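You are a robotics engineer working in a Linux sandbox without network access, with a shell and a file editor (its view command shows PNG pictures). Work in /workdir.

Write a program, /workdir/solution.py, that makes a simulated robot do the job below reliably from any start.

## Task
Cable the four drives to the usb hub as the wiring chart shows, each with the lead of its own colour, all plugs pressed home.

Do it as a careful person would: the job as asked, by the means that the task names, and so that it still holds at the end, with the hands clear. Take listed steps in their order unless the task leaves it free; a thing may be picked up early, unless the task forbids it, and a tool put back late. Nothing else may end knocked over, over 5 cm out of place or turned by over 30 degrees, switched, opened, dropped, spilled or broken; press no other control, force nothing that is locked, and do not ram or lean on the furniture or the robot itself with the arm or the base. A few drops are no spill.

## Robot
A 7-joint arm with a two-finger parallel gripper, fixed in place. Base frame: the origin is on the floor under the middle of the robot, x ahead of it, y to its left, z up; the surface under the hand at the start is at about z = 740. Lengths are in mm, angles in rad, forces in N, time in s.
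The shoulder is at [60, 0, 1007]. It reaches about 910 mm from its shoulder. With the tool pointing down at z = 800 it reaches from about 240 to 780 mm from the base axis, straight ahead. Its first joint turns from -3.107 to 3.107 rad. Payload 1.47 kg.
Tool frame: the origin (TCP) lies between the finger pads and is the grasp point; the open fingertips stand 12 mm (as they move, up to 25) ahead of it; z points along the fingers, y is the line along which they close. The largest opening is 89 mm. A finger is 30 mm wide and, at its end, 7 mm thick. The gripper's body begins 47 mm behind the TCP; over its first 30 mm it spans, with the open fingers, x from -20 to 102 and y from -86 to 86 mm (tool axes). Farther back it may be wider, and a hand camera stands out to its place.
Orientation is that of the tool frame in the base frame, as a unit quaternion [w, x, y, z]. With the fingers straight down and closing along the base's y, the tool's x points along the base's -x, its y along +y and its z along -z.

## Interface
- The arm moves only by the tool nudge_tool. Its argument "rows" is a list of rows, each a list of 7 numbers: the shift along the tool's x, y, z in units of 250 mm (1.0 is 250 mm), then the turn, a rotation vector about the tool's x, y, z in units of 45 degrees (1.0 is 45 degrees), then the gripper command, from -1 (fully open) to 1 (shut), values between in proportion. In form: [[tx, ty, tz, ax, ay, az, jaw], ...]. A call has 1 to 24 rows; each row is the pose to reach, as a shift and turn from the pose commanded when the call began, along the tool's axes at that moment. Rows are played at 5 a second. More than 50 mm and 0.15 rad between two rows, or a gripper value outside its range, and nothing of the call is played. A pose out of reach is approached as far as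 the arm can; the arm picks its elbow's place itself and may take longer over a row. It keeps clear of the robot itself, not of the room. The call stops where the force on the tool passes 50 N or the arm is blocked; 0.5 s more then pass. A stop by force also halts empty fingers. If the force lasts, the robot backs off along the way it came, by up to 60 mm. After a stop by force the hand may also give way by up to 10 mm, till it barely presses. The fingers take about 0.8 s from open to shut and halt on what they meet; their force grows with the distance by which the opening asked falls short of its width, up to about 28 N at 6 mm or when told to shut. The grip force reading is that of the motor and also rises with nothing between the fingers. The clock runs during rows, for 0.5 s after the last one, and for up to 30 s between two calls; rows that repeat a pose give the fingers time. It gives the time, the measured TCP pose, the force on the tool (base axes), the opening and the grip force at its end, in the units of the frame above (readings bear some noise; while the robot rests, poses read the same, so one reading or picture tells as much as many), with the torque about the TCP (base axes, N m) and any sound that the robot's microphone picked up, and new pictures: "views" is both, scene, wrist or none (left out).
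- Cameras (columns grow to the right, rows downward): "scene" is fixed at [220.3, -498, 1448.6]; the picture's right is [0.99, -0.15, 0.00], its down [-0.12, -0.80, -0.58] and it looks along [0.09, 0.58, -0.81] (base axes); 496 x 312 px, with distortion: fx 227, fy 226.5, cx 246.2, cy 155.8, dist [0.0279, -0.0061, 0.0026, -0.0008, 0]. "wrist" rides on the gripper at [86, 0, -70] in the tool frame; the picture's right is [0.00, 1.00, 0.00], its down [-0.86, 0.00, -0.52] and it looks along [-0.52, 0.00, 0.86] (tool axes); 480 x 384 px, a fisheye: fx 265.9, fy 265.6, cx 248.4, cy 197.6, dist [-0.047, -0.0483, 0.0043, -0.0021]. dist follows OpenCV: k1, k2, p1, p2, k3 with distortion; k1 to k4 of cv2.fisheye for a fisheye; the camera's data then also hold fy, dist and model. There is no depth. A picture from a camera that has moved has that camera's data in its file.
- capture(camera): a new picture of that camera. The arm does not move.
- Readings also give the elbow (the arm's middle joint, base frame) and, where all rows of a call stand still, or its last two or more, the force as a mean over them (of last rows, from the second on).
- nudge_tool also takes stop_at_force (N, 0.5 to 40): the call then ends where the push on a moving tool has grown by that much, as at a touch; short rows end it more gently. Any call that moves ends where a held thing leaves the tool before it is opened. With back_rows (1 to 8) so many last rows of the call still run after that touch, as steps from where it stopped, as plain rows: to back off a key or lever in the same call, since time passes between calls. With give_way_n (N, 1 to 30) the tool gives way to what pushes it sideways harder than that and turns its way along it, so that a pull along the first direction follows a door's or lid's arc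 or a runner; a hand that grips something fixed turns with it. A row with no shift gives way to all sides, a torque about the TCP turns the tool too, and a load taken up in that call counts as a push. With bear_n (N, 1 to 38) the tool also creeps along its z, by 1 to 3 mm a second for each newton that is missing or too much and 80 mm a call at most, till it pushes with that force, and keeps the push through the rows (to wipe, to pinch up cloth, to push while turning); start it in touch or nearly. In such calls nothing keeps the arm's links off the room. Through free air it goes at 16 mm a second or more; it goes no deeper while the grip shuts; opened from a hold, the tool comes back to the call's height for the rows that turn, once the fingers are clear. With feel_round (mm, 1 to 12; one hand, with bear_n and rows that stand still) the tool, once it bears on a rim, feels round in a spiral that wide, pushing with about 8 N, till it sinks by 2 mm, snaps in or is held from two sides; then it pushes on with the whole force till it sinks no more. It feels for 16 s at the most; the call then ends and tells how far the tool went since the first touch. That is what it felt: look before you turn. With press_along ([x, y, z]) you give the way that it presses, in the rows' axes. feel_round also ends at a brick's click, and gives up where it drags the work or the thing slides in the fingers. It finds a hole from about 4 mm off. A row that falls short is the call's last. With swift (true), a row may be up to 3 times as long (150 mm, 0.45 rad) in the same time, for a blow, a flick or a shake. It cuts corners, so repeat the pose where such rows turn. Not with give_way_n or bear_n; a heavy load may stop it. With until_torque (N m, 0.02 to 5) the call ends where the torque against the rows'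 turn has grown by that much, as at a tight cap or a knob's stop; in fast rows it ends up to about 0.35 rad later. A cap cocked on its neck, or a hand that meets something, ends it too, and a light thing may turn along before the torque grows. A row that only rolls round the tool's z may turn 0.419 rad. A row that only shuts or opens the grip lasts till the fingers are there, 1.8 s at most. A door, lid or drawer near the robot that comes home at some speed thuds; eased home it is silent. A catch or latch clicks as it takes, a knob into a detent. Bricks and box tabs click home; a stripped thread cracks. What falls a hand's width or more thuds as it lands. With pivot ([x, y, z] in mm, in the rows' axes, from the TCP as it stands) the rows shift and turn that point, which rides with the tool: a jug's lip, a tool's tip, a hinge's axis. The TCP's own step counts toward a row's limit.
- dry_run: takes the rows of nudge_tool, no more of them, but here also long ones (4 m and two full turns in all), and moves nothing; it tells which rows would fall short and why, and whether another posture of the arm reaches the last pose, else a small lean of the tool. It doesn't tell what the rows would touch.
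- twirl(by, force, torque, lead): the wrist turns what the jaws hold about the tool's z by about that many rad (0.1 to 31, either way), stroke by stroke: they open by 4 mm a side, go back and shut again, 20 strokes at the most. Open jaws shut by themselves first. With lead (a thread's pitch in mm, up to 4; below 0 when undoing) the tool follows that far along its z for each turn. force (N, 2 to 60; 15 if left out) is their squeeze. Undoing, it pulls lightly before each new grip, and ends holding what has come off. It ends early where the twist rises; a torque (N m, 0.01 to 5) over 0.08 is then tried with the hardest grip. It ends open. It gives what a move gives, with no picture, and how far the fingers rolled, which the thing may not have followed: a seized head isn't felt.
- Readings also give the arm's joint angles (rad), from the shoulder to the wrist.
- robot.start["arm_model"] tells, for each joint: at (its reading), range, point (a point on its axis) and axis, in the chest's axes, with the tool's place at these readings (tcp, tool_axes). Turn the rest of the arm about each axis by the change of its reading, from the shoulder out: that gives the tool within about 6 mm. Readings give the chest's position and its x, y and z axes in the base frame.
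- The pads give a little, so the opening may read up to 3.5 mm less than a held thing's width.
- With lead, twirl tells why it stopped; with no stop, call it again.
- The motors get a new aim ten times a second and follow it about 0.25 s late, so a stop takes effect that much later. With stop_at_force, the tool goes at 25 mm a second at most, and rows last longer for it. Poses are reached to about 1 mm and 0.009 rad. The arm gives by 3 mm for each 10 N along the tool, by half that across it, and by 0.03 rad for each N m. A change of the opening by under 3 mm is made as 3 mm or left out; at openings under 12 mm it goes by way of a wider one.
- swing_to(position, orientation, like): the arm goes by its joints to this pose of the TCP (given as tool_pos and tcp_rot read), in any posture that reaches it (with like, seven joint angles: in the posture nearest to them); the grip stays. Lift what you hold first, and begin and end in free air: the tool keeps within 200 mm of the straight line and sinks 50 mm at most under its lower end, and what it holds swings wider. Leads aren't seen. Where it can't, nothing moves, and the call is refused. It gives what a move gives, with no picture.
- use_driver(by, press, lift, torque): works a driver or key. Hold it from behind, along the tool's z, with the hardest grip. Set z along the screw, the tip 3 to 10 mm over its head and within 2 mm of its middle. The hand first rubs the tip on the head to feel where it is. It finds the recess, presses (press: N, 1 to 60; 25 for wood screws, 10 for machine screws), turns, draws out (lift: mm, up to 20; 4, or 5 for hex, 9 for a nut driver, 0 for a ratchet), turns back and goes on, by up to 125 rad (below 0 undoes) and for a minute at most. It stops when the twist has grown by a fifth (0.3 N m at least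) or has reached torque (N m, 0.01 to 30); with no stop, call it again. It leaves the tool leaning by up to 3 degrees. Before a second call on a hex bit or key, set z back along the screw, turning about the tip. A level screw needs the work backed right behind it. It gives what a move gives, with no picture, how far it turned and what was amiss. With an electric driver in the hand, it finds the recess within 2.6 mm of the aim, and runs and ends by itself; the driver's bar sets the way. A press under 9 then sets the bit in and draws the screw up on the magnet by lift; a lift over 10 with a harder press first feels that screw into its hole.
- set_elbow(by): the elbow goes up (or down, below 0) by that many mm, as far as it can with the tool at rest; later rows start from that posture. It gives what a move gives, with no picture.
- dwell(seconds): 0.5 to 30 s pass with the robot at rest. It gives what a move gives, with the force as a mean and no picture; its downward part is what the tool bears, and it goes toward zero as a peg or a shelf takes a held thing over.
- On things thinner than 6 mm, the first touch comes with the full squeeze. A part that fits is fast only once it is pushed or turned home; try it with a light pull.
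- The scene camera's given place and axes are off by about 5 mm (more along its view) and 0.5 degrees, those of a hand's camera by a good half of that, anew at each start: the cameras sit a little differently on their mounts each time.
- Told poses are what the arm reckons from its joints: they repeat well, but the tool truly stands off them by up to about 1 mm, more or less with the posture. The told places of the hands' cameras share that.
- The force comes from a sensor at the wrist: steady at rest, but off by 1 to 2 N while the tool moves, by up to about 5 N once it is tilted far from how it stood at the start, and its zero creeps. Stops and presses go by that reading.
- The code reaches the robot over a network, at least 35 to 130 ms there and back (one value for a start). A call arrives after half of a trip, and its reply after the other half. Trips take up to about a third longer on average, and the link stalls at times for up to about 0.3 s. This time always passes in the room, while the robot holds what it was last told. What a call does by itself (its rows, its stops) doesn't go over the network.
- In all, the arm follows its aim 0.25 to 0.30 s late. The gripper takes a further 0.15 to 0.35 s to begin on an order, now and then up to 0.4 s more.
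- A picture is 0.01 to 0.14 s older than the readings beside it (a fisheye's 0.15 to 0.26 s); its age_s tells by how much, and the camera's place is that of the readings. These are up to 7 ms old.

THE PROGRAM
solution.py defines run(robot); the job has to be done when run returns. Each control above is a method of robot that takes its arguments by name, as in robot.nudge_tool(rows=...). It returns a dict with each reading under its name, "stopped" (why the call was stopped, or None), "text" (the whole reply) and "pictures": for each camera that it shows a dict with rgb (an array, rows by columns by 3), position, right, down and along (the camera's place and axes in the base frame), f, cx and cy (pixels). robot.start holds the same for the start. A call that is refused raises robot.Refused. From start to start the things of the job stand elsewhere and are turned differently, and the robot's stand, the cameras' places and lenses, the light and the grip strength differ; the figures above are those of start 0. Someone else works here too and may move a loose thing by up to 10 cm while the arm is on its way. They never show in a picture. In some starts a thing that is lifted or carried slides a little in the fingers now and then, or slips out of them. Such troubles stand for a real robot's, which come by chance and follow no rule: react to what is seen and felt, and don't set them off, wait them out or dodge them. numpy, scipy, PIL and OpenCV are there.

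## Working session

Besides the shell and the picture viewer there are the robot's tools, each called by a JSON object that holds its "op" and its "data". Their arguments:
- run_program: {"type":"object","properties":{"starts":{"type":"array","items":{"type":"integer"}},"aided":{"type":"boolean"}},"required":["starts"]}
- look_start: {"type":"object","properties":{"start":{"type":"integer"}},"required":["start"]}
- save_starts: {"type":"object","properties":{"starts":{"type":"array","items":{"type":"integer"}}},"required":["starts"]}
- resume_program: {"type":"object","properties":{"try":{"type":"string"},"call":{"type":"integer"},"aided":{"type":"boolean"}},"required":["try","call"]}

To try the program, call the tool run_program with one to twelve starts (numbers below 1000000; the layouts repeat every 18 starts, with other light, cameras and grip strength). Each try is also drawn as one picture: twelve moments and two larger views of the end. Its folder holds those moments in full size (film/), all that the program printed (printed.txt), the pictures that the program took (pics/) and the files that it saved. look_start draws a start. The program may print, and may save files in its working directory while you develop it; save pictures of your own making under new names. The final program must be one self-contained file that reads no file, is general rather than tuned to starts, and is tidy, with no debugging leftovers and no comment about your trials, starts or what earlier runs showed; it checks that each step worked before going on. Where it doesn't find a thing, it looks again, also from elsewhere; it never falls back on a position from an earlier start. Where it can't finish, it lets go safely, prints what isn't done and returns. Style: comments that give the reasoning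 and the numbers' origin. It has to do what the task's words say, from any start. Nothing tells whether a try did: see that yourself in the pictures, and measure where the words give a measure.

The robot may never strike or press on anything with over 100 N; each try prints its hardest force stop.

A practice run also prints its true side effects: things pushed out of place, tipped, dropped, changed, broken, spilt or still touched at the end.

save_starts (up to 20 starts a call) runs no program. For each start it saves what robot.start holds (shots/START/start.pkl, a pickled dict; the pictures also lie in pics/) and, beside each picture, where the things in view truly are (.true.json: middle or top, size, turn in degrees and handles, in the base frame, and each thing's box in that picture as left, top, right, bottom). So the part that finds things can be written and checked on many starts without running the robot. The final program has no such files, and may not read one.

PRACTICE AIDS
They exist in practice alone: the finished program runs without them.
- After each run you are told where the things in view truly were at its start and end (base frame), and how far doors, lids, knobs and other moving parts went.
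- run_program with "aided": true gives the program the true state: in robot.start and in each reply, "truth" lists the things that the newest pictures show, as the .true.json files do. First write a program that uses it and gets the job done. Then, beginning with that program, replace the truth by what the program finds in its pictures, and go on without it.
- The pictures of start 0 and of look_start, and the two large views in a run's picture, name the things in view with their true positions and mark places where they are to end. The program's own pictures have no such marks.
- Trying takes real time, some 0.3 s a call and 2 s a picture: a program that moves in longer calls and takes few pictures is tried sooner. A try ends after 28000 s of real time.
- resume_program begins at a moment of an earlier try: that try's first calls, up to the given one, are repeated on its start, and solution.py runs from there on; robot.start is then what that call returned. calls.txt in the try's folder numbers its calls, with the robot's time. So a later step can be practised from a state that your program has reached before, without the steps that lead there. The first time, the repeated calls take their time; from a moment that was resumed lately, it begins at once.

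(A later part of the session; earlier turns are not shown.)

```bash
cd /workdir && cat src/f_job.py
```

```text
# ---------------------------------------------------------------- the job

# Outlooks round the bench: the camera's place in site axes, the tool's heading and its lean.
SURVEY = [((-220, 0, 300), 90, 30), ((-160, 190, 300), 90, 15), ((0, 150, 380), 90, 15),
          ((160, 190, 300), 90, 15), ((220, 0, 300), 90, 30), ((0, -20, 380), 90, 30)]
# Where the tip is tried, in mm along and across the row, and with how many twists. A port's mouth
# catches it from 1.5 mm and 6 degrees off.
PECKS = ((0, 0, 4), (2.2, 0, 2), (-2.2, 0, 2), (0, -2, 2), (0, 2, 2), (0, 0, 6))
PRESSES = ((22, 0), (32, 1.8), (42, 3.5))           # N, and how far the tip must have sunk before; ports take 11 to 39 N
MOST_STEPS = 22                                     # about ten are needed when all goes well


class Job:
    def __init__(self, robot):
        self.robot, self.arm, self.kinematics = robot, Arm(robot), Kinematics(robot.start)
        self.mount = np.zeros(6)
        self.bench = self.planner = None
        self.tried = [collections.Counter() for _ in COLOURS]       # so that what has not helped is not chosen again and again

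    # -- moving and looking

    def here(self):
        return Stand(self.arm.pose, self.arm.joints)

    def swing(self, stand, laden=False):
        """Go straight to a stand. Near a raised cable, or `laden` with a lead, go slowly and by feel:
        the hub slides at a pull of about 10 N, and a hanging plug must not be set swinging."""
        arm = self.arm

        def wary(goal):
            return laden or self.planner.brushes(self.here(), goal, arm.gap)

        for station in self.kinematics.stations(self.here(), stand, 0.8 if wary(stand) else np.inf):
            before, force = arm.pose, arm.force
            try:
                stopped = arm.move(station.pose, stop_at_force=7) if wary(station) else arm.swing(station.pose, station.posture)
            except Trouble:                         # with the wrist nearly straight it may find no way by the joints
                stopped = arm.move(station.pose)
            if stopped or np.linalg.norm(arm.force) > max(11, np.linalg.norm(force) + 4):      # more than a tilt explains
                DBG('  PULL', arm.force, stopped, self.bench.site.local(arm.pose.p))
                arm.move(before, stop_at_force=10)
                raise Trouble(f"a move ended early ({stopped or 'something held the hand back'})")
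            if np.linalg.norm(arm.pose.p - station.pose.p) > 25:
                raise Trouble("a pose was not reached")

    def travel(self, stand, **carrying):
        for halt in self.planner.route(self.here(), stand, self.arm.gap, **carrying):
            self.swing(halt, bool(carrying))

    def picture(self):
        view = View(self.robot.capture(camera="wrist")["pictures"]["wrist"], self.mount)
        if self.bench and self.bench.chart:
            self.bench.shade(view, self.arm.pose, self.arm.gap)
        return view

    def look(self, place, heading, lean):
        """A picture from about `place` (site axes), with the tool's heading and lean in degrees."""
        site = self.bench.site
        ahead = heading_of(site.x) + np.radians(heading)
        eye, wanted = site.at(place), leaning(ahead, lean)
        sight = leaning(ahead, lean - 25)[:, 2]     # about the picture's middle; it keeps pointing at the same spot
        changes = list(itertools.product((0, -50, 50), (0, -50, -100, 50, 100), (0, 50), (0, -35, 35)))
        poses = []
        for *shift, turned in changes:
            R = turn(np.cross(site.R @ shift, sight) / place[2]) @ turn(sight * np.radians(turned)) @ wanted
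            poses.append(Pose(eye + site.R @ shift - R @ CAMERA_AT, R))
        return self.look_from(self.planner.pick(poses, FULL_GAP, 0.01 * np.abs(changes).sum(axis=1)))

    def look_from(self, stand):
        self.travel(stand)
        if self.arm.gap < FULL_GAP - 5:
            self.arm.grip(FULL_GAP)                 # open fingers hide least
        return self.picture()

    def look_round(self, outlooks):
        """Pictures from those of the outlooks that can be reached."""
        views = []
        for outlook in outlooks:
            try:
                views.append(self.look(*outlook))
            except Trouble as trouble:
                DBG('TROUBLE look', outlook, trouble)
                print(f"A view was left out: {trouble}.")
        if len(views) <= len(outlooks) / 2:
            raise Trouble("too few of the places to look from were reached")
        return views

    # -- getting to know the bench

    def set_rows(self, rows):
        self.bench = Bench(rows)
        self.planner = Planner(self.kinematics, self.bench)

    def find_bench(self, aside):
        """Find the hub and the drives, calibrate the hand camera on their ports, and read the
        chart. `aside` shifts the first looks, for another try."""
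        scene = View(self.robot.capture(camera="scene")["pictures"]["scene"])
        score, bank = find_bank(scene, Pose.flat([200, 0, TABLE_Z + DRIVE_SIZE[2]], 0), 650, range(-180, 0, 15))
        if score < 0.3:
            raise Trouble("the drives were not seen")
        self.set_rows({"hub": Pose(bank.at([0, -110, HUB_SIZE[2] - DRIVE_SIZE[2]]), bank.R), "bank": bank})
        overview = self.look((aside, 70, 340), 90, 20)
        _, bank = find_bank(overview, bank, 100, range(-20, 21, 4))
        _, hub = find_hub(overview, self.bench.rows["hub"], 120, range(-24, 25, 3))
        bank_score, bank = find_marks(overview, bank, PORTS, 20, range(-12, 13))
        hub_score, hub = find_marks(overview, hub, PORTS, 5, range(-3, 4))
        DBG('scores', np.round([score, bank_score, hub_score], 2).tolist())
        if min(bank_score, hub_score) < 0.35:
            raise Trouble("the ports were not seen")
        self.set_rows({"hub": hub, "bank": bank})
        chart_views = self.look_round([((x + aside, 130, 400), 90, 55) for x in (90, 0, -90)])
        # The mount shows in views from opposite headings, from near and far, and at the picture's rim.
        views = [overview] + self.look_round([((0, 50, 270), 180, 25), ((-150, 50, 210), 180, -20),
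                                              ((150, 50, 210), 0, -20), ((0, 50, 270), 0, 25)])
        rise = self.feel_hub_top() - hub.p[2]
        views.append(self.picture())
        round_views = self.look_round(SURVEY)
        self.mount, rows, miss = calibrate(views + round_views, {name: row.shifted(UP * rise) for name, row in self.bench.rows.items()})
        DBG('calibrated', self.mount, round(miss, 2), 'rise', round(rise, 1))
        if miss > 1:
            raise Trouble("the views of the ports do not agree")
        for view in chart_views:
            view.remount(self.mount)
        self.set_rows(rows)
        self.bench.note_prints(round_views)
        self.bench.read_drives(overview)
        self.bench.chart, self.bench.port_of["hub"] = read_chart(chart_views, rows["bank"])

    def feel_hub_top(self):
        """Its height by a light touch, which is surer than the pictures' depth."""
        hub = self.bench.rows["hub"]
        self.arm.grip(PLUG_WIDTH)
        poses = [Pose(hub.at([0, -15, FINGER_TIP + 12]), leaning(heading_of(hub.x) + turned, 0)) for turned in (1.0, 1.5, 2.0)]
        self.travel(self.planner.pick(poses, PLUG_WIDTH, [0, 0, 0]))
        if not self.arm.touch(-UP * 24):
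            raise Trouble("the hub's top was not felt")
        top = self.arm.pose.p[2] - FINGER_TIP
        self.arm.shift(UP * 20)
        self.arm.grip(FULL_GAP)
        return top

    def survey(self, elsewhere):
        """Look at the whole bench from all round and note where everything is now. If the free
        end of a lead that has been begun is not seen, look again from other places."""
        bench = self.bench
        first = int(np.argmin([np.linalg.norm(bench.site.at(place) - self.arm.pose.p) for place, _, _ in SURVEY]))
        views = self.look_round([(place + elsewhere * self.planner.dice.uniform(-50, 50, 3) * [1, 1, 0], *angles)
                                 for place, *angles in SURVEY[first:] + SURVEY[:first]])
        bench.update(views, self.arm.popped)
        self.arm.popped = False
        DBG_SURVEY(self, views)
        if not elsewhere and any(len(bench.open_ports(c)) == 1 and not bench.plugs[c] for c in range(4)):
            self.survey(True)
            return
        for colour in range(4):
            if len(bench.open_ports(colour)) == 1 and bench.plugs[colour]:
                bench.plugs[colour] = [self.inspect(bench.plugs[colour][0], colour, views)]

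    def inspect(self, plug, colour, views):
        """The pose of a plug that its arched cable may have tilted and rolled. Only low views from its
        sides show that well; they are taken through the open fingers, 50 degrees off the tool's axis."""
        middle, near = plug.at(PLUG_MIDDLE), []
        changes = list(itertools.product((0, -0.4, 0.4), (0, -10, -20), (0, -10, 8), (0, 40, 80)))
        for side in (1, -1):
            poses = []
            for turned, steeper, wider, farther in changes:
                heading = heading_of(plug.x) + side * np.pi / 2 + turned
                R = leaning(heading, wider - steeper - 15)
                poses.append(Pose(middle - leaning(heading, -65 - steeper)[:, 2] * (200 + farther) - R @ CAMERA_AT, R))
            try:
                near.append(self.look_from(self.planner.pick(poses, FULL_GAP, np.abs(changes) @ [1, 0.06, 0.01, 0.01], 3)))
            except Trouble as trouble:
                DBG('TROUBLE inspect', trouble)
                print(f"A view was left out: {trouble}.")
        match = self.bench.pin_down(PlugFit(near + views, colour, middle), plug) if near else None
        DBG('  inspected', len(near), match and (round(match.overlap, 2), DBG_PLUG(match.plug, colour, 8)))
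        return match.plug if match and match.overlap > 0.55 else plug

    # -- handling a plug

    def take(self, plug, colour, hold, stand):
        """Grip a plug about in the given hold. Gives its pose in the hand."""
        def tool():
            return self.planner.off_ground(plug @ hold.tool, hold.opening, plug)

        self.arm.grip(hold.opening)
        self.travel(self.planner.beside(stand, stand_off(stand.pose)))
        plug = self.sight_plug(plug, colour, True) if self.bench.resting(plug) else self.sight_twice(plug, colour)
        before = plug
        for distance in (28, 10):                   # nearer pictures tell more
            self.approach(stand_off(tool(), distance))
            plug = self.sight_plug(plug, colour)
        if plug.x[2] < -0.5 or plug.x[2] < -0.1 and np.linalg.norm(plug.p - before.p) > 3:
            plug = self.sight_twice(plug, colour)   # the hand may have pushed the cable, which tilts the plug
        goal = tool()
        self.approach(goal.shifted(UP * 1.5))
        if self.planner.headroom(goal, hold.opening, plug) < 2:
            # Touching the table tells just how deep the plug will sit in the fingers.
            self.arm.touch(goal.p - UP * 6 - self.arm.aim.p)
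            DBG('  touched', self.arm.pose.p - goal.p)
            rise = UP * np.clip(self.planner.headroom(self.arm.pose, hold.opening, plug), -2, 2)
            goal, plug = goal.shifted(rise), plug.shifted(rise)
        self.arm.reach(goal)
        seen = self.sight_plug(plug, colour)
        pinch = PLUG_TAIL + [NECK / 2, 0, 0] if hold.by_neck else PLUG_MIDDLE
        moved = seen.at(pinch) - plug.at(pinch)
        self.arm.reach(goal.shifted(moved))
        self.arm.grip(0)
        held = self.arm.pose.inverse() @ plug.shifted(moved)
        DBG('  gripped', self.arm.gap, DBG_HELD(self.arm.pose @ held, colour))
        self.check_grip(hold)
        self.bench.cables[colour] = np.zeros((0, 3))
        return Pose(held.p * [1, 0, 1], hold.plug.R)        # the pads centre and square it

    def approach(self, goal):
        if self.arm.move(goal, step=5, stop_at_force=6) and np.linalg.norm(self.arm.pose.p - goal.p) > 2.5:
            raise Trouble("the hand met something")

    def sight_plug(self, plug, colour, needed=False):
        """Where the plug is now. One picture shows no depth, so its height and tilt are kept. Near
        the fingers it may be hidden; unless a sight is `needed`, it is then taken to have stayed."""
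        fit = PlugFit([self.picture()], colour, plug.at(PLUG_MIDDLE))
        if not needed and not fit.shows(plug):
            DBG('  hidden')
            return plug
        return self.confirmed(fit.refine(fit.nearest(plug), np.eye(3)[:2], UP), colour)

    def sight_twice(self, plug, colour):
        """The plug's place and tilt, from rolling the hand to either side."""
        middle, views = self.arm.aim, []
        for angle in (0.35, -0.35):
            self.approach(middle @ Pose(np.zeros(3), turn(UP * angle)))
            views.append(self.picture())
        self.approach(middle)
        fit, ground = PlugFit(views, colour, plug.at(PLUG_MIDDLE)), self.bench.ground(plug.p) if self.bench.resting(plug) else None
        starts = [fit.nearest(plug.turned(angle * level(heading_of(plug.x) + np.pi / 2), plug.p)) for angle in (0, -0.35)]
        return self.confirmed(max(fit.refine(start, np.eye(3), [start.y, start.z], ground) for start in starts), colour)

    @staticmethod
    def confirmed(match, colour):
        DBG('  close', round(match.overlap, 2), DBG_PLUG(match.plug, colour))
        if match.overlap < 0.55:
            raise Trouble(f"the {COLOURS[colour]} plug was not where it had been seen")
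        return match.plug

    def holds(self, hold):
        return abs(self.arm.gap - hold.width) < 1.2

    def check_grip(self, hold):
        if not self.holds(hold):
            raise Trouble(f"the fingers are {self.arm.gap:.0f} mm apart, not {hold.width:.0f} mm as on a plug")

    def lift(self, height):
        if self.arm.shift(unit(2 * UP - self.arm.pose.z) * height, step=4, stop_at_force=6):
            raise Trouble("the lead could not be lifted")

    def carry(self, step, halts, goal):
        """Lift the held plug and take it by the halts to the stand `goal`."""
        tied, anchor = bool(self.bench.fixed_end(step.colour)), self.anchor(step.plug, step.colour)
        self.lift(30)
        for stand in [*halts, goal]:
            if step.away is not None:               # the lead hangs, and at last lies where it was let down
                anchor = bend_of(self.planner.landed(step.colour, step.name, step.away)) if np.linalg.norm(stand.pose.p - step.goal.pose.p) < 50 else None
            self.travel(stand, hold=step.hold, anchor=anchor, pull_cost=1.0 if tied else 0.1)
            if self.arm.gap < CABLE_RADIUS:
                raise Trouble(f"the {COLOURS[step.colour]} lead slipped out of the fingers")
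            DBG_CARRY(self, step)

    def lay_down(self, step, halts, stand):
        self.carry(step, halts, self.planner.beside(stand, stand.pose.shifted(UP * 25)))
        self.arm.touch(-UP * 27, step=3)
        self.arm.shift(UP * 1.5)

    def fetch(self, colour):
        """Draw a lead out to the side by its cable, for a plug that is hidden or cannot be taken."""
        pinch, top, end = self.planner.fetching(colour)
        self.arm.grip(CABLE_GAP)
        self.travel(self.planner.beside(pinch, stand_off(pinch.pose)))
        self.approach(pinch.pose.shifted(UP * 4))
        self.arm.touch(pinch.pose.p - self.arm.aim.p)
        self.arm.grip(0)
        if self.arm.gap < CABLE_RADIUS:
            raise Trouble(f"the {COLOURS[colour]} cable was missed")
        self.swing(top, True)
        self.swing(end, True)

    def insert(self, step, halts, held):
        """Set the held plug into its port and press it till it snaps home."""
        port = self.bench.port(step.colour, step.name)
        tool = step.goal.pose @ step.hold.plug @ held.inverse()
        self.carry(step, halts, self.planner.beside(step.goal, tool.shifted(UP * HOVER)))
        twists = self.planner.twists(tool.shifted(-UP * SHELL), port)
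        for along, across, twisting in PECKS:
            # A tip that is off along the row is so in part because the plug is tilted in the fingers.
            aim = tool.turned(-port.y * along / 80, port.p).shifted(port.R @ [along, across, 0])
            DBG('  peck', along, across, twisting)
            if self.peck(step.hold, port, aim, twists[:1 + twisting]):
                self.bench.seated.add((step.colour, step.name))
                return
            DBG('     ', DBG_HELD(standing(port), step.colour))
        raise Trouble(f"the {COLOURS[step.colour]} plug did not go home")

    def peck(self, hold, port, aim, twists):
        """One try at a port, on whose mouth the tip should stand with the hand at `aim`. The plug may
        sit rolled in the fingers, so it is twisted on the mouth till it sinks. Gives whether it went
        home; if not, it is lifted again."""
        arm = self.arm
        arm.snapped = False
        arm.move(aim.shifted(UP * 6), step=4, stop_at_force=4)
        arm.reach(Pose([*aim.p[:2], max(aim.p[2] + 6, arm.pose.p[2] + 1)], aim.R))
        self.check_grip(hold)
        free = arm.force
        arm.touch(aim.p - UP * 10 - arm.pose.p)
        touched = arm.pose
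        DBG('    touch', (touched.p - aim.p) @ port.R, 'free', free)

        def sunk():
            return touched.p[2] - arm.pose.p[2]

        def press(force):
            straight = arm.push(force, free, touched.p)
            DBG('    ', force, 'sink', round(sunk(), 1), (arm.force - free) @ port.R, arm.gap, arm.snapped)
            return straight

        least = 0.8                                 # a tip on the rim does not sink so far, and is pressed no harder
        for twist in np.diff(twists, prepend=0):
            if twist:
                DBG('    twist', round(twist, 2))
                arm.move(arm.aim.turned(UP * twist, port.p))
                touched, least = touched.turned(UP * twist, port.p), max(least, 1.3)
            if not press(12):
                break
            if sunk() > least:
                straight = all(press(force) for force, depth in PRESSES if sunk() > depth and not arm.snapped)
                if arm.snapped or not straight:
                    break
                least = sunk() + 0.5
                arm.ease()
        arm.ease()
        if arm.snapped:
            return True
        if not arm.shift(UP * (aim.p[2] + 6 - arm.pose.p[2]), step=1.5, stop_at_force=4) or sunk() < 3:
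            return False
        # It withstands a light pull, so it is in the port. Unheard, it is home if it is all the way in.
        touched = Pose([*arm.pose.p[:2], touched.p[2]], touched.R)
        home = press(42) and sunk() > SHELL - 2
        arm.ease()
        return arm.snapped or home

    def let_go(self):
        """Open a little, back out the way the hand points, and rise over the cables. Where one of
        them holds the hand down, give it slack and slide out from under it."""
        arm = self.arm
        if arm.gap < PLUG_WIDTH + 4:
            arm.grip(PLUG_WIDTH + 6)
        height = self.bench.table + CABLE_TOP + FINGER_TIP
        if arm.pose.p[2] > height - 30:
            return
        arm.shift(-arm.pose.z * 70, step=5, stop_at_force=6)
        low, ahead = arm.pose, unit(np.cross(arm.pose.y, UP))
        for aside in (0 * UP, ahead, -ahead, low.y, -low.y):
            arm.move(low.shifted(60 * aside), step=5, stop_at_force=6)
            if not arm.shift(UP * max(height - arm.pose.p[2], 1), step=8, stop_at_force=6):
                return
            DBG('  withdrawn: held down', arm.force, self.bench.site.local(arm.pose.p))
            arm.shift(UP * (low.p[2] - arm.pose.p[2]), step=8, stop_at_force=10)

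    # -- choosing what to do

    def anchor(self, plug, colour):
        """Where the lead's other end is."""
        others = [other for other in [self.bench.fixed_end(colour), *self.bench.plugs[colour]] if other and other is not plug]
        return bend_of(others[0]) if others else bend_of(plug) - plug.x * CABLE_REACH

    def step_for(self, colour, bound):
        """The best next step for a lead. Laying a plug down elsewhere first is slow to plan, so that
        is only looked into where it might cost less than `bound` and the other steps."""
        bench, planner, tried = self.bench, self.planner, self.tried[colour]
        begun = bool(bench.fixed_end(colour))
        bias = -10 * begun + 1.5 * tried["any"]     # finish a lead before the next one lands on it
        best = Step(bias + (14 if begun else 25) + 3 * tried["fetch"], colour)
        seatings = planner.next_seatings(colour) if bench.plugs[colour] else []
        plugs = [(plug, planner.grasps(plug, colour)) for plug in bench.plugs[colour][:2 - begun]]
        for _, grasps in plugs:
            for hold, grasp in grasps.items():
                grasp.cost += 1.5 * tried[hold]
        for staged, (plug, grasps) in itertools.product((False, True), plugs):
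            extra = bias + staged * (3 + 3 * begun + 2 * tried["stage"])
            if grasps and extra + cheapest(grasps.values()).cost + 2 * staged < min(bound, best.cost):
                anchor = self.anchor(plug, colour)
                step = planner.staging(colour, seatings, grasps, anchor) if staged else planner.insertion(seatings, grasps, anchor)
                DBG2('  option', COLOURS[colour], staged, bench.site.local(plug.p).round(), step and (round(step.cost + extra, 1), step.hold, step.name))
                if step and step.cost + extra < best.cost:
                    best = dataclasses.replace(step, cost=step.cost + extra, plug=plug)
        return best

    def choose(self):
        best = None
        for colour in sorted(range(4), key=lambda c: len(self.bench.open_ports(c))):
            if self.bench.open_ports(colour) and (not best or best.cost > 0):
                best = cheapest([best, self.step_for(colour, best.cost if best else np.inf)])
        return best

    def advance(self):
        step = self.choose()
        colour, tried = step.colour, self.tried[step.colour]
        tried.update(["any", step.hold, step.name or ("stage" if step.plug else "fetch")])
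        if not step.plug:
            DBG('DO', COLOURS[colour], 'Fetch - fetch way 0')
            self.fetch(colour)
            return
        DBG('DO', COLOURS[colour], step.name or 'Stage', step.hold, 'direct', round(step.cost, 1), 'way', round((step.goal.pose @ step.hold.plug).z @ self.bench.site.x))
        halts = self.planner.halts(step)
        held = self.take(step.plug, colour, step.hold, step.grasp)
        try:
            if step.name:
                self.insert(step, halts, held)
                tried.clear()
            else:
                self.lay_down(step, halts, step.goal)
                tried["any"] -= 1
        except Trouble:
            if self.arm.gap > CABLE_RADIUS:         # the lead is still in the fingers: put it back the way it came
                passed = np.argmin([np.linalg.norm(stand.pose.p - self.arm.pose.p) for stand in [step.grasp, *halts, step.goal]])
                self.lay_down(step, halts[:passed][::-1], step.grasp)
            raise

    def get_ready(self):
        for aside in (0, -60, 60, 0):
            try:
                return self.find_bench(aside)
            except Trouble as trouble:
                DBG('TROUBLE', trouble)
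                print(f"Looking again: {trouble}.")
                if self.bench:
                    self.let_go()
                self.bench = None
        return None

    def work(self):
        self.get_ready()
        if not self.bench:
            print("Not done: the hub, the drives and the chart were not found, so nothing was plugged in.")
            return
        worked = True
        for steps_left in range(MOST_STEPS, -1, -1):
            try:
                self.survey(elsewhere=not worked)
                if len(self.bench.seated) == 8 or not steps_left:
                    break
                self.advance()
                worked = True
            except Trouble as trouble:
                DBG('TROUBLE', trouble, trouble.__context__ or '')
                DBG_SHOT()
                print(f"Trying again: {trouble}.")
                worked = False
            self.let_go()
        self.let_go()
        missing = [f"{COLOURS[colour]} lead to the {name}" for colour in range(4) for name in self.bench.open_ports(colour)]
        print(f"Not done: {', '.join(missing)}." if missing else "All eight plugs are home.")


def run(robot):
    Job(robot).work()
```

```bash
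cd /workdir && cat src/c_bench.py
```

```text
# ---------------------------------------------------------------- what is on the table

def calibrate(views, rows):
    """Fit the camera's mount and the two rows of ports to views from several sides. Gives these
    and the median miss in pixels."""
    sightings = [(view, name, np.array(sight_marks(view, row, PORTS, 12))) for view in views for name, row in rows.items()]
    sightings = [(view, name, seen[:, 0], view.project(seen[:, 1])) for view, name, seen in sightings if len(seen)]
    if len(sightings) < 6:
        raise Trouble("too few ports were seen to calibrate the camera")

    def rows_of(x):
        return {name: Pose.flat(row.p + [*x[6 + 3 * k:8 + 3 * k], 0], heading_of(row.x) + x[8 + 3 * k] / 100)
                for k, (name, row) in enumerate(rows.items())}

    def misses(x):
        now = rows_of(x)
        for view in views:
            view.remount(x[:6])
        gaps = [view.project(now[name].at(places)) - pixels for view, name, places, pixels in sightings]
        return np.r_[np.concatenate(gaps).ravel(), x[:6] / [10, 10, 10, 20, 20, 20]]    # told: a few mm, mrad

    fit = least_squares(misses, np.zeros(12), loss="soft_l1", f_scale=0.5)
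    return fit.x[:6], rows_of(fit.x), float(np.median(np.abs(misses(fit.x)[:-6])))


def blobs(view, colour, radius):
    """Rays to the middles of the colour's patches that a disc of `radius` pixels fits in."""
    mask = view.paint[..., colour] > 0.5
    if view.alike is not None:
        mask &= ~view.alike[..., colour]
    core = cv2.distanceTransform(mask.astype(np.uint8), cv2.DIST_L2, 5) >= radius
    _, _, _, middles = cv2.connectedComponentsWithStats(cv2.dilate(core.astype(np.uint8), np.ones((3, 3))))
    return view.rays(middles[1:])


def crossings(views, colour, radius, miss):
    """Places where rays to the colour's patches in two views pass within `miss` of each other."""
    found = []
    for (a, rays_a), (b, rays_b) in itertools.combinations([(v.pose.p, blobs(v, colour, radius(v))) for v in views], 2):
        for u, v in itertools.product(rays_a, rays_b):
            s, t = np.linalg.lstsq(np.column_stack([u, -v]), b - a, rcond=None)[0]
            apart = np.linalg.norm(a + s * u - b - t * v)
            if apart < miss and min(s, t) > 60:
                found.append((apart, (a + s * u + b + t * v) / 2))
    return [place for _, place in sorted(found, key=lambda f: f[0])]


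def read_chart(views, bank):
    """The chart's box, and for each colour the index of its hub port. Each colour's line runs from
    a square (the drive) down to a tab, which stands over the number of its port."""
    tabs, squares = [], []
    for colour in range(4):
        marks = [p for p in crossings(views, colour, lambda view: 3.3, 4)
                 if bank.local(p)[1] > 140 and abs(bank.local(p)[0]) < 280 and bank.local(p)[2] > -55]
        if len(marks) < 2:
            raise Trouble(f"the chart's {COLOURS[colour]} line was not seen")
        tabs.append(min(marks, key=lambda p: p[2]))
        squares.append(max(marks, key=lambda p: p[2]))
    tabs, squares = np.array(tabs), np.array(squares)
    across = np.linalg.svd((tabs - tabs.mean(axis=0)) * [1, 1, 0])[2][0]
    across *= np.sign(across @ bank.x)
    normal = unit(np.cross(across, np.median(squares, axis=0) - np.median(tabs, axis=0)))
    sheet = Pose(tabs.mean(axis=0), np.column_stack([across, np.cross(normal, across), normal]))
    digits = [digit_picture(d, 36, 2.0, 20, 24) for d in (1, 2, 3, 4)]      # 36 mm high, 31 under the tabs
    likeness = np.array([[max(cv2.matchTemplate(view.flatten(view.grey, Pose(tab - 31 * sheet.y, sheet.R), 30, 34, 2.0),
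                                                digit, cv2.TM_CCOEFF_NORMED).max() for view in views)
                          for digit in digits] for tab in tabs])
    ports = max(itertools.permutations(range(4)), key=lambda order: likeness[range(4), order].sum())
    if likeness[range(4), ports].min() < 0.4 or np.ptp(tabs[:, 2]) > 25:
        raise Trouble("the chart's numbers could not be read")
    DBG('chart', likeness.round(2).tolist(), sheet.p, sheet.y)
    return Box((-240, -85, -10), (180, 245, 0), sheet), list(ports)         # the board, from the tabs' middle


def outline_distance(view, plug, pixels):
    """How far (in pixels) each pixel lies outside the outline of the plug's coloured parts: its
    body, and its neck, which tapers into the first, still straight piece of cable."""
    spots = view.project(plug.at(np.vstack([PLUG_BODY.corners(), PLUG_TAIL + [NECK, 0, 0], PLUG_TAIL - [NECK, 0, 0]])))
    hull = spots[cv2.convexHull(spots[:8].astype(np.float32), returnPoints=False)[:, 0]]
    outward = unit(np.roll(hull, -1, axis=0) - hull)[:, ::-1] * [1, -1]
    to_body = (outward @ pixels.T - (outward * hull).sum(axis=1, keepdims=True)).max(axis=0)
    a, along = spots[8], spots[9] - spots[8]
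    share = np.clip((pixels - a) @ along / (along @ along + 1e-9), 0, 1)
    radius = np.interp(share, [0, 0.6], [3.2, CABLE_RADIUS]) / view.pixel_size(plug.at(PLUG_TAIL))
    return np.minimum(to_body, np.hypot(*(pixels - a - np.outer(share, along)).T) - radius)


@dataclasses.dataclass(order=True)
class Match:
    """A plug's pose, with its mean overlap in the views that show it. The greater is the better."""
    overlap: float
    views: int
    plug: Pose = dataclasses.field(compare=False)


class PlugFit:
    """Matches a plug's outline to the paint round one place in several views."""

    def __init__(self, views, colour, place):
        self.windows = []
        for view in views:
            size = view.pixel_size(place)
            offsets = ticks(30 / size, max(1, int(1.2 / size)))
            pixels = np.rint(view.project(place)) + np.stack(np.meshgrid(offsets, offsets), axis=-1).reshape(-1, 2)
            pixels = pixels[((pixels >= 0) & (pixels < view.grey.shape[::-1])).all(axis=1)]
            column, row = pixels.astype(int).T
            paint = view.paint[row, column, colour]
            covered = (paint < 0.5) & np.delete(view.cable[row, column], colour, axis=1).any(axis=1)
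            telling = ((view.depth[row, column] > np.linalg.norm(place - view.pose.p))
                       & ~view.alike[row, column, colour] & ~covered)
            if telling.sum() > 0.15 * len(offsets) ** 2:
                self.windows.append((view, pixels[telling], paint[telling]))

    def _outside(self, plug, bloat):
        return [outline_distance(view, plug, pixels) - bloat for view, pixels, _ in self.windows]

    @staticmethod
    def _drawn(outside):
        return np.clip(0.5 - outside / 2.5, 0, 1)

    def overlaps(self, plug, bloat=0.0):
        """Shared area over joint area, for each view that has either. Paint that lies over 5 mm
        off is taken for the lead's own cable."""
        shares = []
        for outside, (view, _, paint) in zip(self._outside(plug, bloat), self.windows):
            drawn, paint = self._drawn(outside), paint * (outside < 5 / view.pixel_size(plug.p))
            joint = np.maximum(drawn, paint).sum()
            if joint > 60:
                shares.append(np.minimum(drawn, paint).sum() / joint)
        return shares or [0.0]

    def shows(self, plug):
        """Whether a view has a free sight of most of the plug's body."""
        axis = plug.at([(-x, 0, PLUG_THICK / 2) for x in np.linspace(SHELL, SHELL + BODY, 8)])
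        return any(view.lookup(axis)[2].mean() > 0.7 for view, _, _ in self.windows)

    def score(self, plug):
        return np.mean(self.overlaps(plug))

    def nearest(self, plug):
        """The pose, or one shifted and turned on the level where the plug has plainly moved."""
        if self.score(plug) > 0.6:
            return plug
        middle, turned = plug.at(PLUG_MIDDLE), [turn(UP * angle) @ plug.R for angle in ticks(0.6, 0.3)]
        return max((Pose(middle + [x, y, 0] - R @ PLUG_MIDDLE, R) for x in ticks(15, 5) for y in ticks(15, 5) for R in turned),
                   key=self.score)

    def refine(self, plug, shifts, turns, ground=None):
        """The best Match from shifting along and turning about the given base directions, with the
        plug resting on the height `ground` if that is given. The last unknown is the blur's
        bloating of the paint."""
        middle = plug.at(PLUG_MIDDLE)
        shifts, turns = np.reshape(shifts, (-1, 3)), np.reshape(turns, (-1, 3))

        def moved(x):
            R = turn(x[len(shifts):-1] @ turns / 15) @ plug.R
            return Pose(middle + x[:len(shifts)] @ shifts - R @ PLUG_MIDDLE, R)

        def misses(x):
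            gaps = [self._drawn(outside) - paint for outside, (_, _, paint) in zip(self._outside(moved(x), x[-1]), self.windows)]
            floating = 0 if ground is None else lowest(moved(x)) - ground
            return np.concatenate([*gaps, 0.1 * x[:-1], [1.5 * x[-1], 6 * floating]])

        x = least_squares(misses, np.zeros(len(shifts) + len(turns) + 1), max_nfev=15, ftol=2e-3, x_scale=3.0).x
        overlaps = self.overlaps(moved(x), np.clip(x[-1], -1.5, 1.5))
        return Match(np.mean(overlaps), len(overlaps), moved(x))


def tail_to_cable(views, colour, plug):
    """The plug, turned round if the cable leaves at its other end."""
    def cable_behind(pose):
        points = pose.at([(-x, 0, 0) for x in np.arange(PLUG_LENGTH - 4, PLUG_LENGTH + 14, 2)])
        sights = [view.lookup(points) for view in views]
        return (sum((view.cable[row, column, colour] & seen).sum() for view, (row, column, seen) in zip(views, sights))
                / (1 + sum(seen.sum() for _, _, seen in sights)))

    return max(plug, Pose(plug.at(2 * PLUG_MIDDLE), plug.R * [-1, -1, 1]), key=cable_behind)


def lowest(plug):
    return plug.at(PLUG_CORNERS)[:, 2].min()


def plug_at(middle, heading, dip=0.0, roll=0.0):
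    R = Rotation.from_euler("ZYX", [heading, dip, roll]).as_matrix()
    return Pose(middle - R @ PLUG_MIDDLE, R)


def standing(port, way=1):
    """A plug with its tip on a port's mouth; `way` (1 or -1) says which way round."""
    return Pose(port.p, np.column_stack([-UP, way * port.y, way * port.x]))


class Bench:
    """What is known of the table and the things on it."""

    def __init__(self, rows):
        self.rows = rows                            # "hub", "bank": the pose of its row of ports
        self.table = rows["hub"].p[2] - HUB_SIZE[2]
        self.port_of = {}                           # "hub", "bank": for each colour its port's index
        self.prints = {}                            # "hub", "bank": its marks other than the ports
        self.chart = None
        self.seated = set()                         # (colour, row name)
        self.cables = [np.zeros((0, 3)) for _ in COLOURS]
        self.plugs = [[] for _ in COLOURS]          # the loose ones

    @property
    def site(self):
        """Axes on the table under the hub's ports: x to the right, y away from the robot."""
        hub, bank = self.rows["hub"], self.rows["bank"]
        return Pose.flat([*hub.p[:2], self.table], heading_of(hub.x + bank.x))

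    def port(self, colour, name):
        return port_pose(self.rows[name], self.port_of[name][colour])

    def open_ports(self, colour):
        return [name for name in self.rows if (colour, name) not in self.seated]

    def fixed_end(self, colour):
        """The lead's plug that is home, if it has one."""
        return next((standing(self.port(c, name)).shifted(-UP * SHELL) for c, name in self.seated if c == colour), None)

    def other_cables(self, colour):
        return np.vstack(self.cables[:colour] + self.cables[colour + 1:])

    def drive(self, index):
        w, d, h = DRIVE_SIZE
        return Box((-w / 2, BANK_MIDDLE - d / 2, -h), (w / 2, BANK_MIDDLE + d / 2, 0), port_pose(self.rows["bank"], index))

    def housings(self):
        (w, d, h), (rack_w, rack_d, rack_h) = HUB_SIZE, RACK_SIZE
        return [Box((-w / 2, HUB_MIDDLE - d / 2, -h), (w / 2, HUB_MIDDLE + d / 2, 0), self.rows["hub"]),
                Box((-rack_w / 2, BANK_MIDDLE - rack_d / 2, -DRIVE_SIZE[2]),
                    (rack_w / 2, BANK_MIDDLE + rack_d / 2, rack_h - DRIVE_SIZE[2]), self.rows["bank"])]

    def solids(self):
        half = np.array([PLUG_THICK, PLUG_WIDTH]) / 2
        plugs = [Box((*-half, 0), (*half, BODY + NECK), self.port(*seat)) for seat in self.seated]
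        return self.housings() + [self.drive(i) for i in range(4)] + plugs + ([self.chart] if self.chart else [])

    def room(self, points):
        """Distance from each point to the nearest solid thing (the table aside), or to the ends of
        the stretch of table that the outlooks cover."""
        return np.min([490 - np.abs(self.site.local(points)[..., 0])] + [box.distance(points) for box in self.solids()], axis=0)

    def ground(self, point):
        """Height of the surface under a point."""
        tops = [box.pose.p[2] for box in [self.housings()[0]] + [self.drive(i) for i in range(4)]
                if box.distance(np.array([*point[:2], box.pose.p[2] - 5])) < 0]
        return max([self.table] + tops)

    def read_drives(self, view):
        """Which drive has which colour."""
        shares = np.array([view.flatten(view.paint, self.drive(i).pose.shifted(self.rows["bank"].y * 20), 6, 10, 1.0)
                           .mean(axis=(0, 1)) for i in range(4)])
        self.port_of["bank"] = shares.argmax(axis=0).tolist()
        if sorted(self.port_of["bank"]) != [0, 1, 2, 3]:
            raise Trouble("the drives' colours could not be told apart")

    def shade(self, view, tool, gap):
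        """Note in the view how far each pixel sees (depth), and where a drive or the chart has the
        colour of a lead (alike)."""
        height, width = view.grey.shape
        grid = np.stack(np.meshgrid(np.arange(0.5, width, 2), np.arange(0.5, height, 2)), axis=-1)
        rays = view.rays(grid.reshape(-1, 2))

        def reach(boxes, grown):
            ranges = np.min([box.range_from(view.pose.p, rays, grown) for box in boxes], axis=0)
            return np.minimum(ranges, 1e4).astype(np.float32)

        def whole(values):
            return cv2.resize(values.reshape(grid.shape[:2]), (width, height), interpolation=cv2.INTER_NEAREST)

        hand = [Box((-20, -60, -100), (20, 60, -47), tool)]
        for side, (thick, end) in itertools.product((-1, 1), ((7.5, FINGER_TIP), (12, 4), (22, -16), (45, -28))):
            inner, outer = sorted((side * gap / 2, side * (gap / 2 + thick)))
            hand.append(Box((-FINGER_HALF, inner, -50), (FINGER_HALF, outer, end), tool))
        drives = [reach([self.drive(i)], 2.5) for i in self.port_of["bank"]]
        chart = reach([self.chart], 0)
        depth = np.min([reach(hand, 1) - 8, reach(self.housings(), 1), chart, *drives], axis=0) + 8
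        view.depth = whole(depth * (rays @ view.pose.z > np.cos(0.98)))
        view.alike = np.stack([whole(np.minimum(drive, chart)) < 1e3 for drive in drives], axis=-1)

    def note_prints(self, views):
        self.prints = {name: [print_mark(views, row, x, *PRINT[name]) for x in PORT_X] for name, row in self.rows.items()}

    def update(self, views, popped):
        """Note where everything is now. `popped` says that a plug was heard to leave a port."""
        for name in self.rows:
            self.follow_row(views, name)
        self.seated = {seat for seat in self.seated if self.shown_empty(views, *seat) < (2 if popped else 3)}
        self.cables = [self.trace_cable(views, colour) for colour in range(4)]
        self.plugs = [self.find_plugs(views, colour) for colour in range(4)]

    def shown_empty(self, views, colour, name):
        """How many of the views show that no plug is in a port: on the hub there is no paint where it
        would stand; on a drive, which has the same paint, the bare mouth is seen."""
        def paint(view, pose):
            return view.flatten(view.paint, pose, 1, 2, 1.0).max(axis=2)

        port = self.port(colour, name)
        if name == "hub":
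            body = port.shifted(UP * 0.75 * BODY)
            return sum(view.lookup(body.p)[2] and paint(view, body).max() < 0.3 for view in views)
        return sum(port_map(view, port, 2).max() > 0.55 and paint(view, port).min() < 0.6 for view in views)

    def follow_row(self, views, name):
        """Find a row again by its marks, searching widely if it has been moved."""
        marks = self.prints[name] + [PORTS[i] for c, i in enumerate(self.port_of[name]) if (c, name) not in self.seated]

        def fitted(row):
            """The count of sightings that agree, and the pose that they agree on."""
            def moved(x):
                return Pose.flat(row.p + [x[0], x[1], 0], heading_of(row.x) + x[2] / 100)

            def misses(x):
                return np.r_[np.ravel(moved(x).at(seen[:, 0]) - seen[:, 1]), 0.1 * x]

            seen = np.reshape([entry for view in views for entry in sight_marks(view, row, marks, 10)], (-1, 2, 3))
            best = moved(least_squares(misses, np.zeros(3), loss="soft_l1", f_scale=0.5).x)
            return np.sum(np.linalg.norm(best.at(seen[:, 0]) - seen[:, 1], axis=1) < 1.5), best

        count, row = fitted(self.rows[name])
        if count < 2 * len(views):
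            finder = find_hub if name == "hub" else find_bank
            for view in views:
                _, found = finder(view, self.rows[name], 130, range(-30, 31, 3))
                count, row = max((count, row), fitted(find_marks(view, found, marks, 15, range(-6, 7))[1]), key=lambda f: f[0])
            DBG('  searched', name, self.rows[name].local(row.p), count)
        DBG2('  row', name, count)
        if count >= 4:
            self.rows[name] = row

    def trace_cable(self, views, colour):
        """Points of a lead. Each of its pixels is tried at all heights; a height holds where no
        other view sees bare ground there and at least one sees the lead too."""
        heights = self.table + np.arange(CABLE_RADIUS, 250, 2.5)
        masks = [view.cable[..., colour] & ~view.alike[..., colour] & (view.depth > 140) for view in views]
        anything = [cv2.dilate(view.cable.any(axis=2).astype(np.uint8), np.ones((3, 3))) > 0 for view in views]
        found = [np.zeros((0, 3))]
        for view, mask in zip(views, masks):
            inward = cv2.distanceTransform(mask.astype(np.uint8), cv2.DIST_L2, 3)
            spine = np.argwhere((inward > 1.2) & (inward >= cv2.dilate(inward, np.ones((3, 3)))))
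            rays = view.rays(spine[::1 + len(spine) // 400, ::-1])
            rays = rays[rays[:, 2] < -0.3]
            ranges = (heights - view.pose.p[2]) / rays[:, 2:]
            points = view.pose.p + rays[:, None] * ranges[..., None]
            votes = np.where(ranges > 60, 0, -9)
            for other, own, any_colour in zip(views, masks, anything):
                if other is not view:
                    row, column, seen = other.lookup(points)
                    votes += seen * (own[row, column] - 9 * ~any_colour[row, column])
            best = (votes == votes.max(axis=1, keepdims=True)) & (votes > 0)
            first, last = best.argmax(axis=1), len(heights) - 1 - best[:, ::-1].argmax(axis=1)
            lying = best[:, 0] | best[:, 1]
            sure = best.any(axis=1) & (lying | (last - first <= 8))
            found.append(points[np.arange(len(rays)), np.where(lying, 0, (first + last) // 2)][sure])
        points = np.vstack(found)
        return points[cKDTree(points).query_ball_point(points, 6.0, return_length=True) >= 6]    # no stray specks

    def resting(self, plug):
        return lowest(plug) < self.ground(plug.p) + 1

    def settle(self, fit, plug):
        """Refine a plug's pose. The pictures' depth is unsure and they hardly show a roll, so the
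        plug is taken as resting squarely on the ground, and further as lying flat, unless that fits
        them clearly worse."""
        free = fit.refine(plug, np.eye(3), np.eye(3))
        ground = self.ground(free.plug.p)
        if lowest(free.plug) > ground + 12:
            return free
        middle, heading, dip = free.plug.at(PLUG_MIDDLE), heading_of(free.plug.x), np.arcsin(-free.plug.x[2])
        simple = max(fit.refine(plug_at(middle, heading, dip, roll), np.eye(3), [UP, level(heading + np.pi / 2)], ground)
                     for roll in (0, np.pi / 2))
        if simple.plug.x[2] > -0.15:
            flat = fit.refine(plug_at([*middle[:2], ground + PLUG_THICK / 2], heading), np.eye(3)[:2], UP)
            simple = flat if flat.overlap > simple.overlap - 0.05 else simple
        return simple if simple.overlap > free.overlap - 0.07 or lowest(free.plug) < ground - 1 else free

    def pin_down(self, fit, plug, rolls=(0, -0.6, 0.6, np.pi / 2)):
        """Refine a plug's whole pose, from views good enough for that."""
        match = max(fit.refine(plug @ Pose(np.zeros(3), turn([roll, 0, 0])), np.eye(3), np.eye(3)) for roll in rolls)
        ground = self.ground(match.plug.p)
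        return fit.refine(match.plug, np.eye(3), np.eye(3), ground) if lowest(match.plug) < ground + 3 else match

    def find_plugs(self, views, colour):
        """The loose plugs of one colour that the views show, the surest first."""
        def radius(view):                           # wider than the cable, thinner than a plug
            return 3.0 * view.focal[0] / (1.15 * (view.pose.p[2] - self.table))

        places = crossings(views, colour, radius, 7)
        for view in views:
            places += [view.pose.p + ray * (self.table + 5 - view.pose.p[2]) / ray[2]
                       for ray in blobs(view, colour, radius(view)) if ray[2] < -0.3]
        taken = [self.port(c, name).p + UP * z for c, name in self.seated if c == colour for z in (10, 28)]
        tried, found = list(taken), []
        for place in places:
            x, y, z = self.site.local(place)
            if abs(x) > 420 or not -250 < y < 420 or z < -60 or any(np.linalg.norm(place - p) < 14 for p in tried):
                continue
            fit = PlugFit(views, colour, place)
            starts = [max((plug_at(place, heading, dip, roll) for heading in np.radians(range(0, 360, 30))), key=fit.score)
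                      for dip, roll in ((0, 0), (0, 1.5), (0.6, 0), (1.2, 0))]
            if max(map(fit.score, starts)) < 0.4:
                continue
            match = max(fit.refine(start, np.eye(3), np.eye(3)) for start in (starts[0], max(starts[1:], key=fit.score)))
            if match.overlap > 0.5:
                match = self.settle(fit, tail_to_cable(views, colour, match.plug))
            tried.append(place)
            fresh = all(np.linalg.norm(match.plug.at(PLUG_MIDDLE) - p) > 14 for p in taken)
            if fresh and match.views >= (2 if self.resting(match.plug) else 3) and match.overlap > 0.64:
                found.append((match.overlap + 0.05 * match.views, match.plug))
                taken.append(match.plug.at(PLUG_MIDDLE))
            DBG2('  plug?', COLOURS[colour], self.site.local(place), round(match.overlap, 2), match.views)
        return [plug for _, plug in sorted(found, key=lambda f: -f[0])]
```

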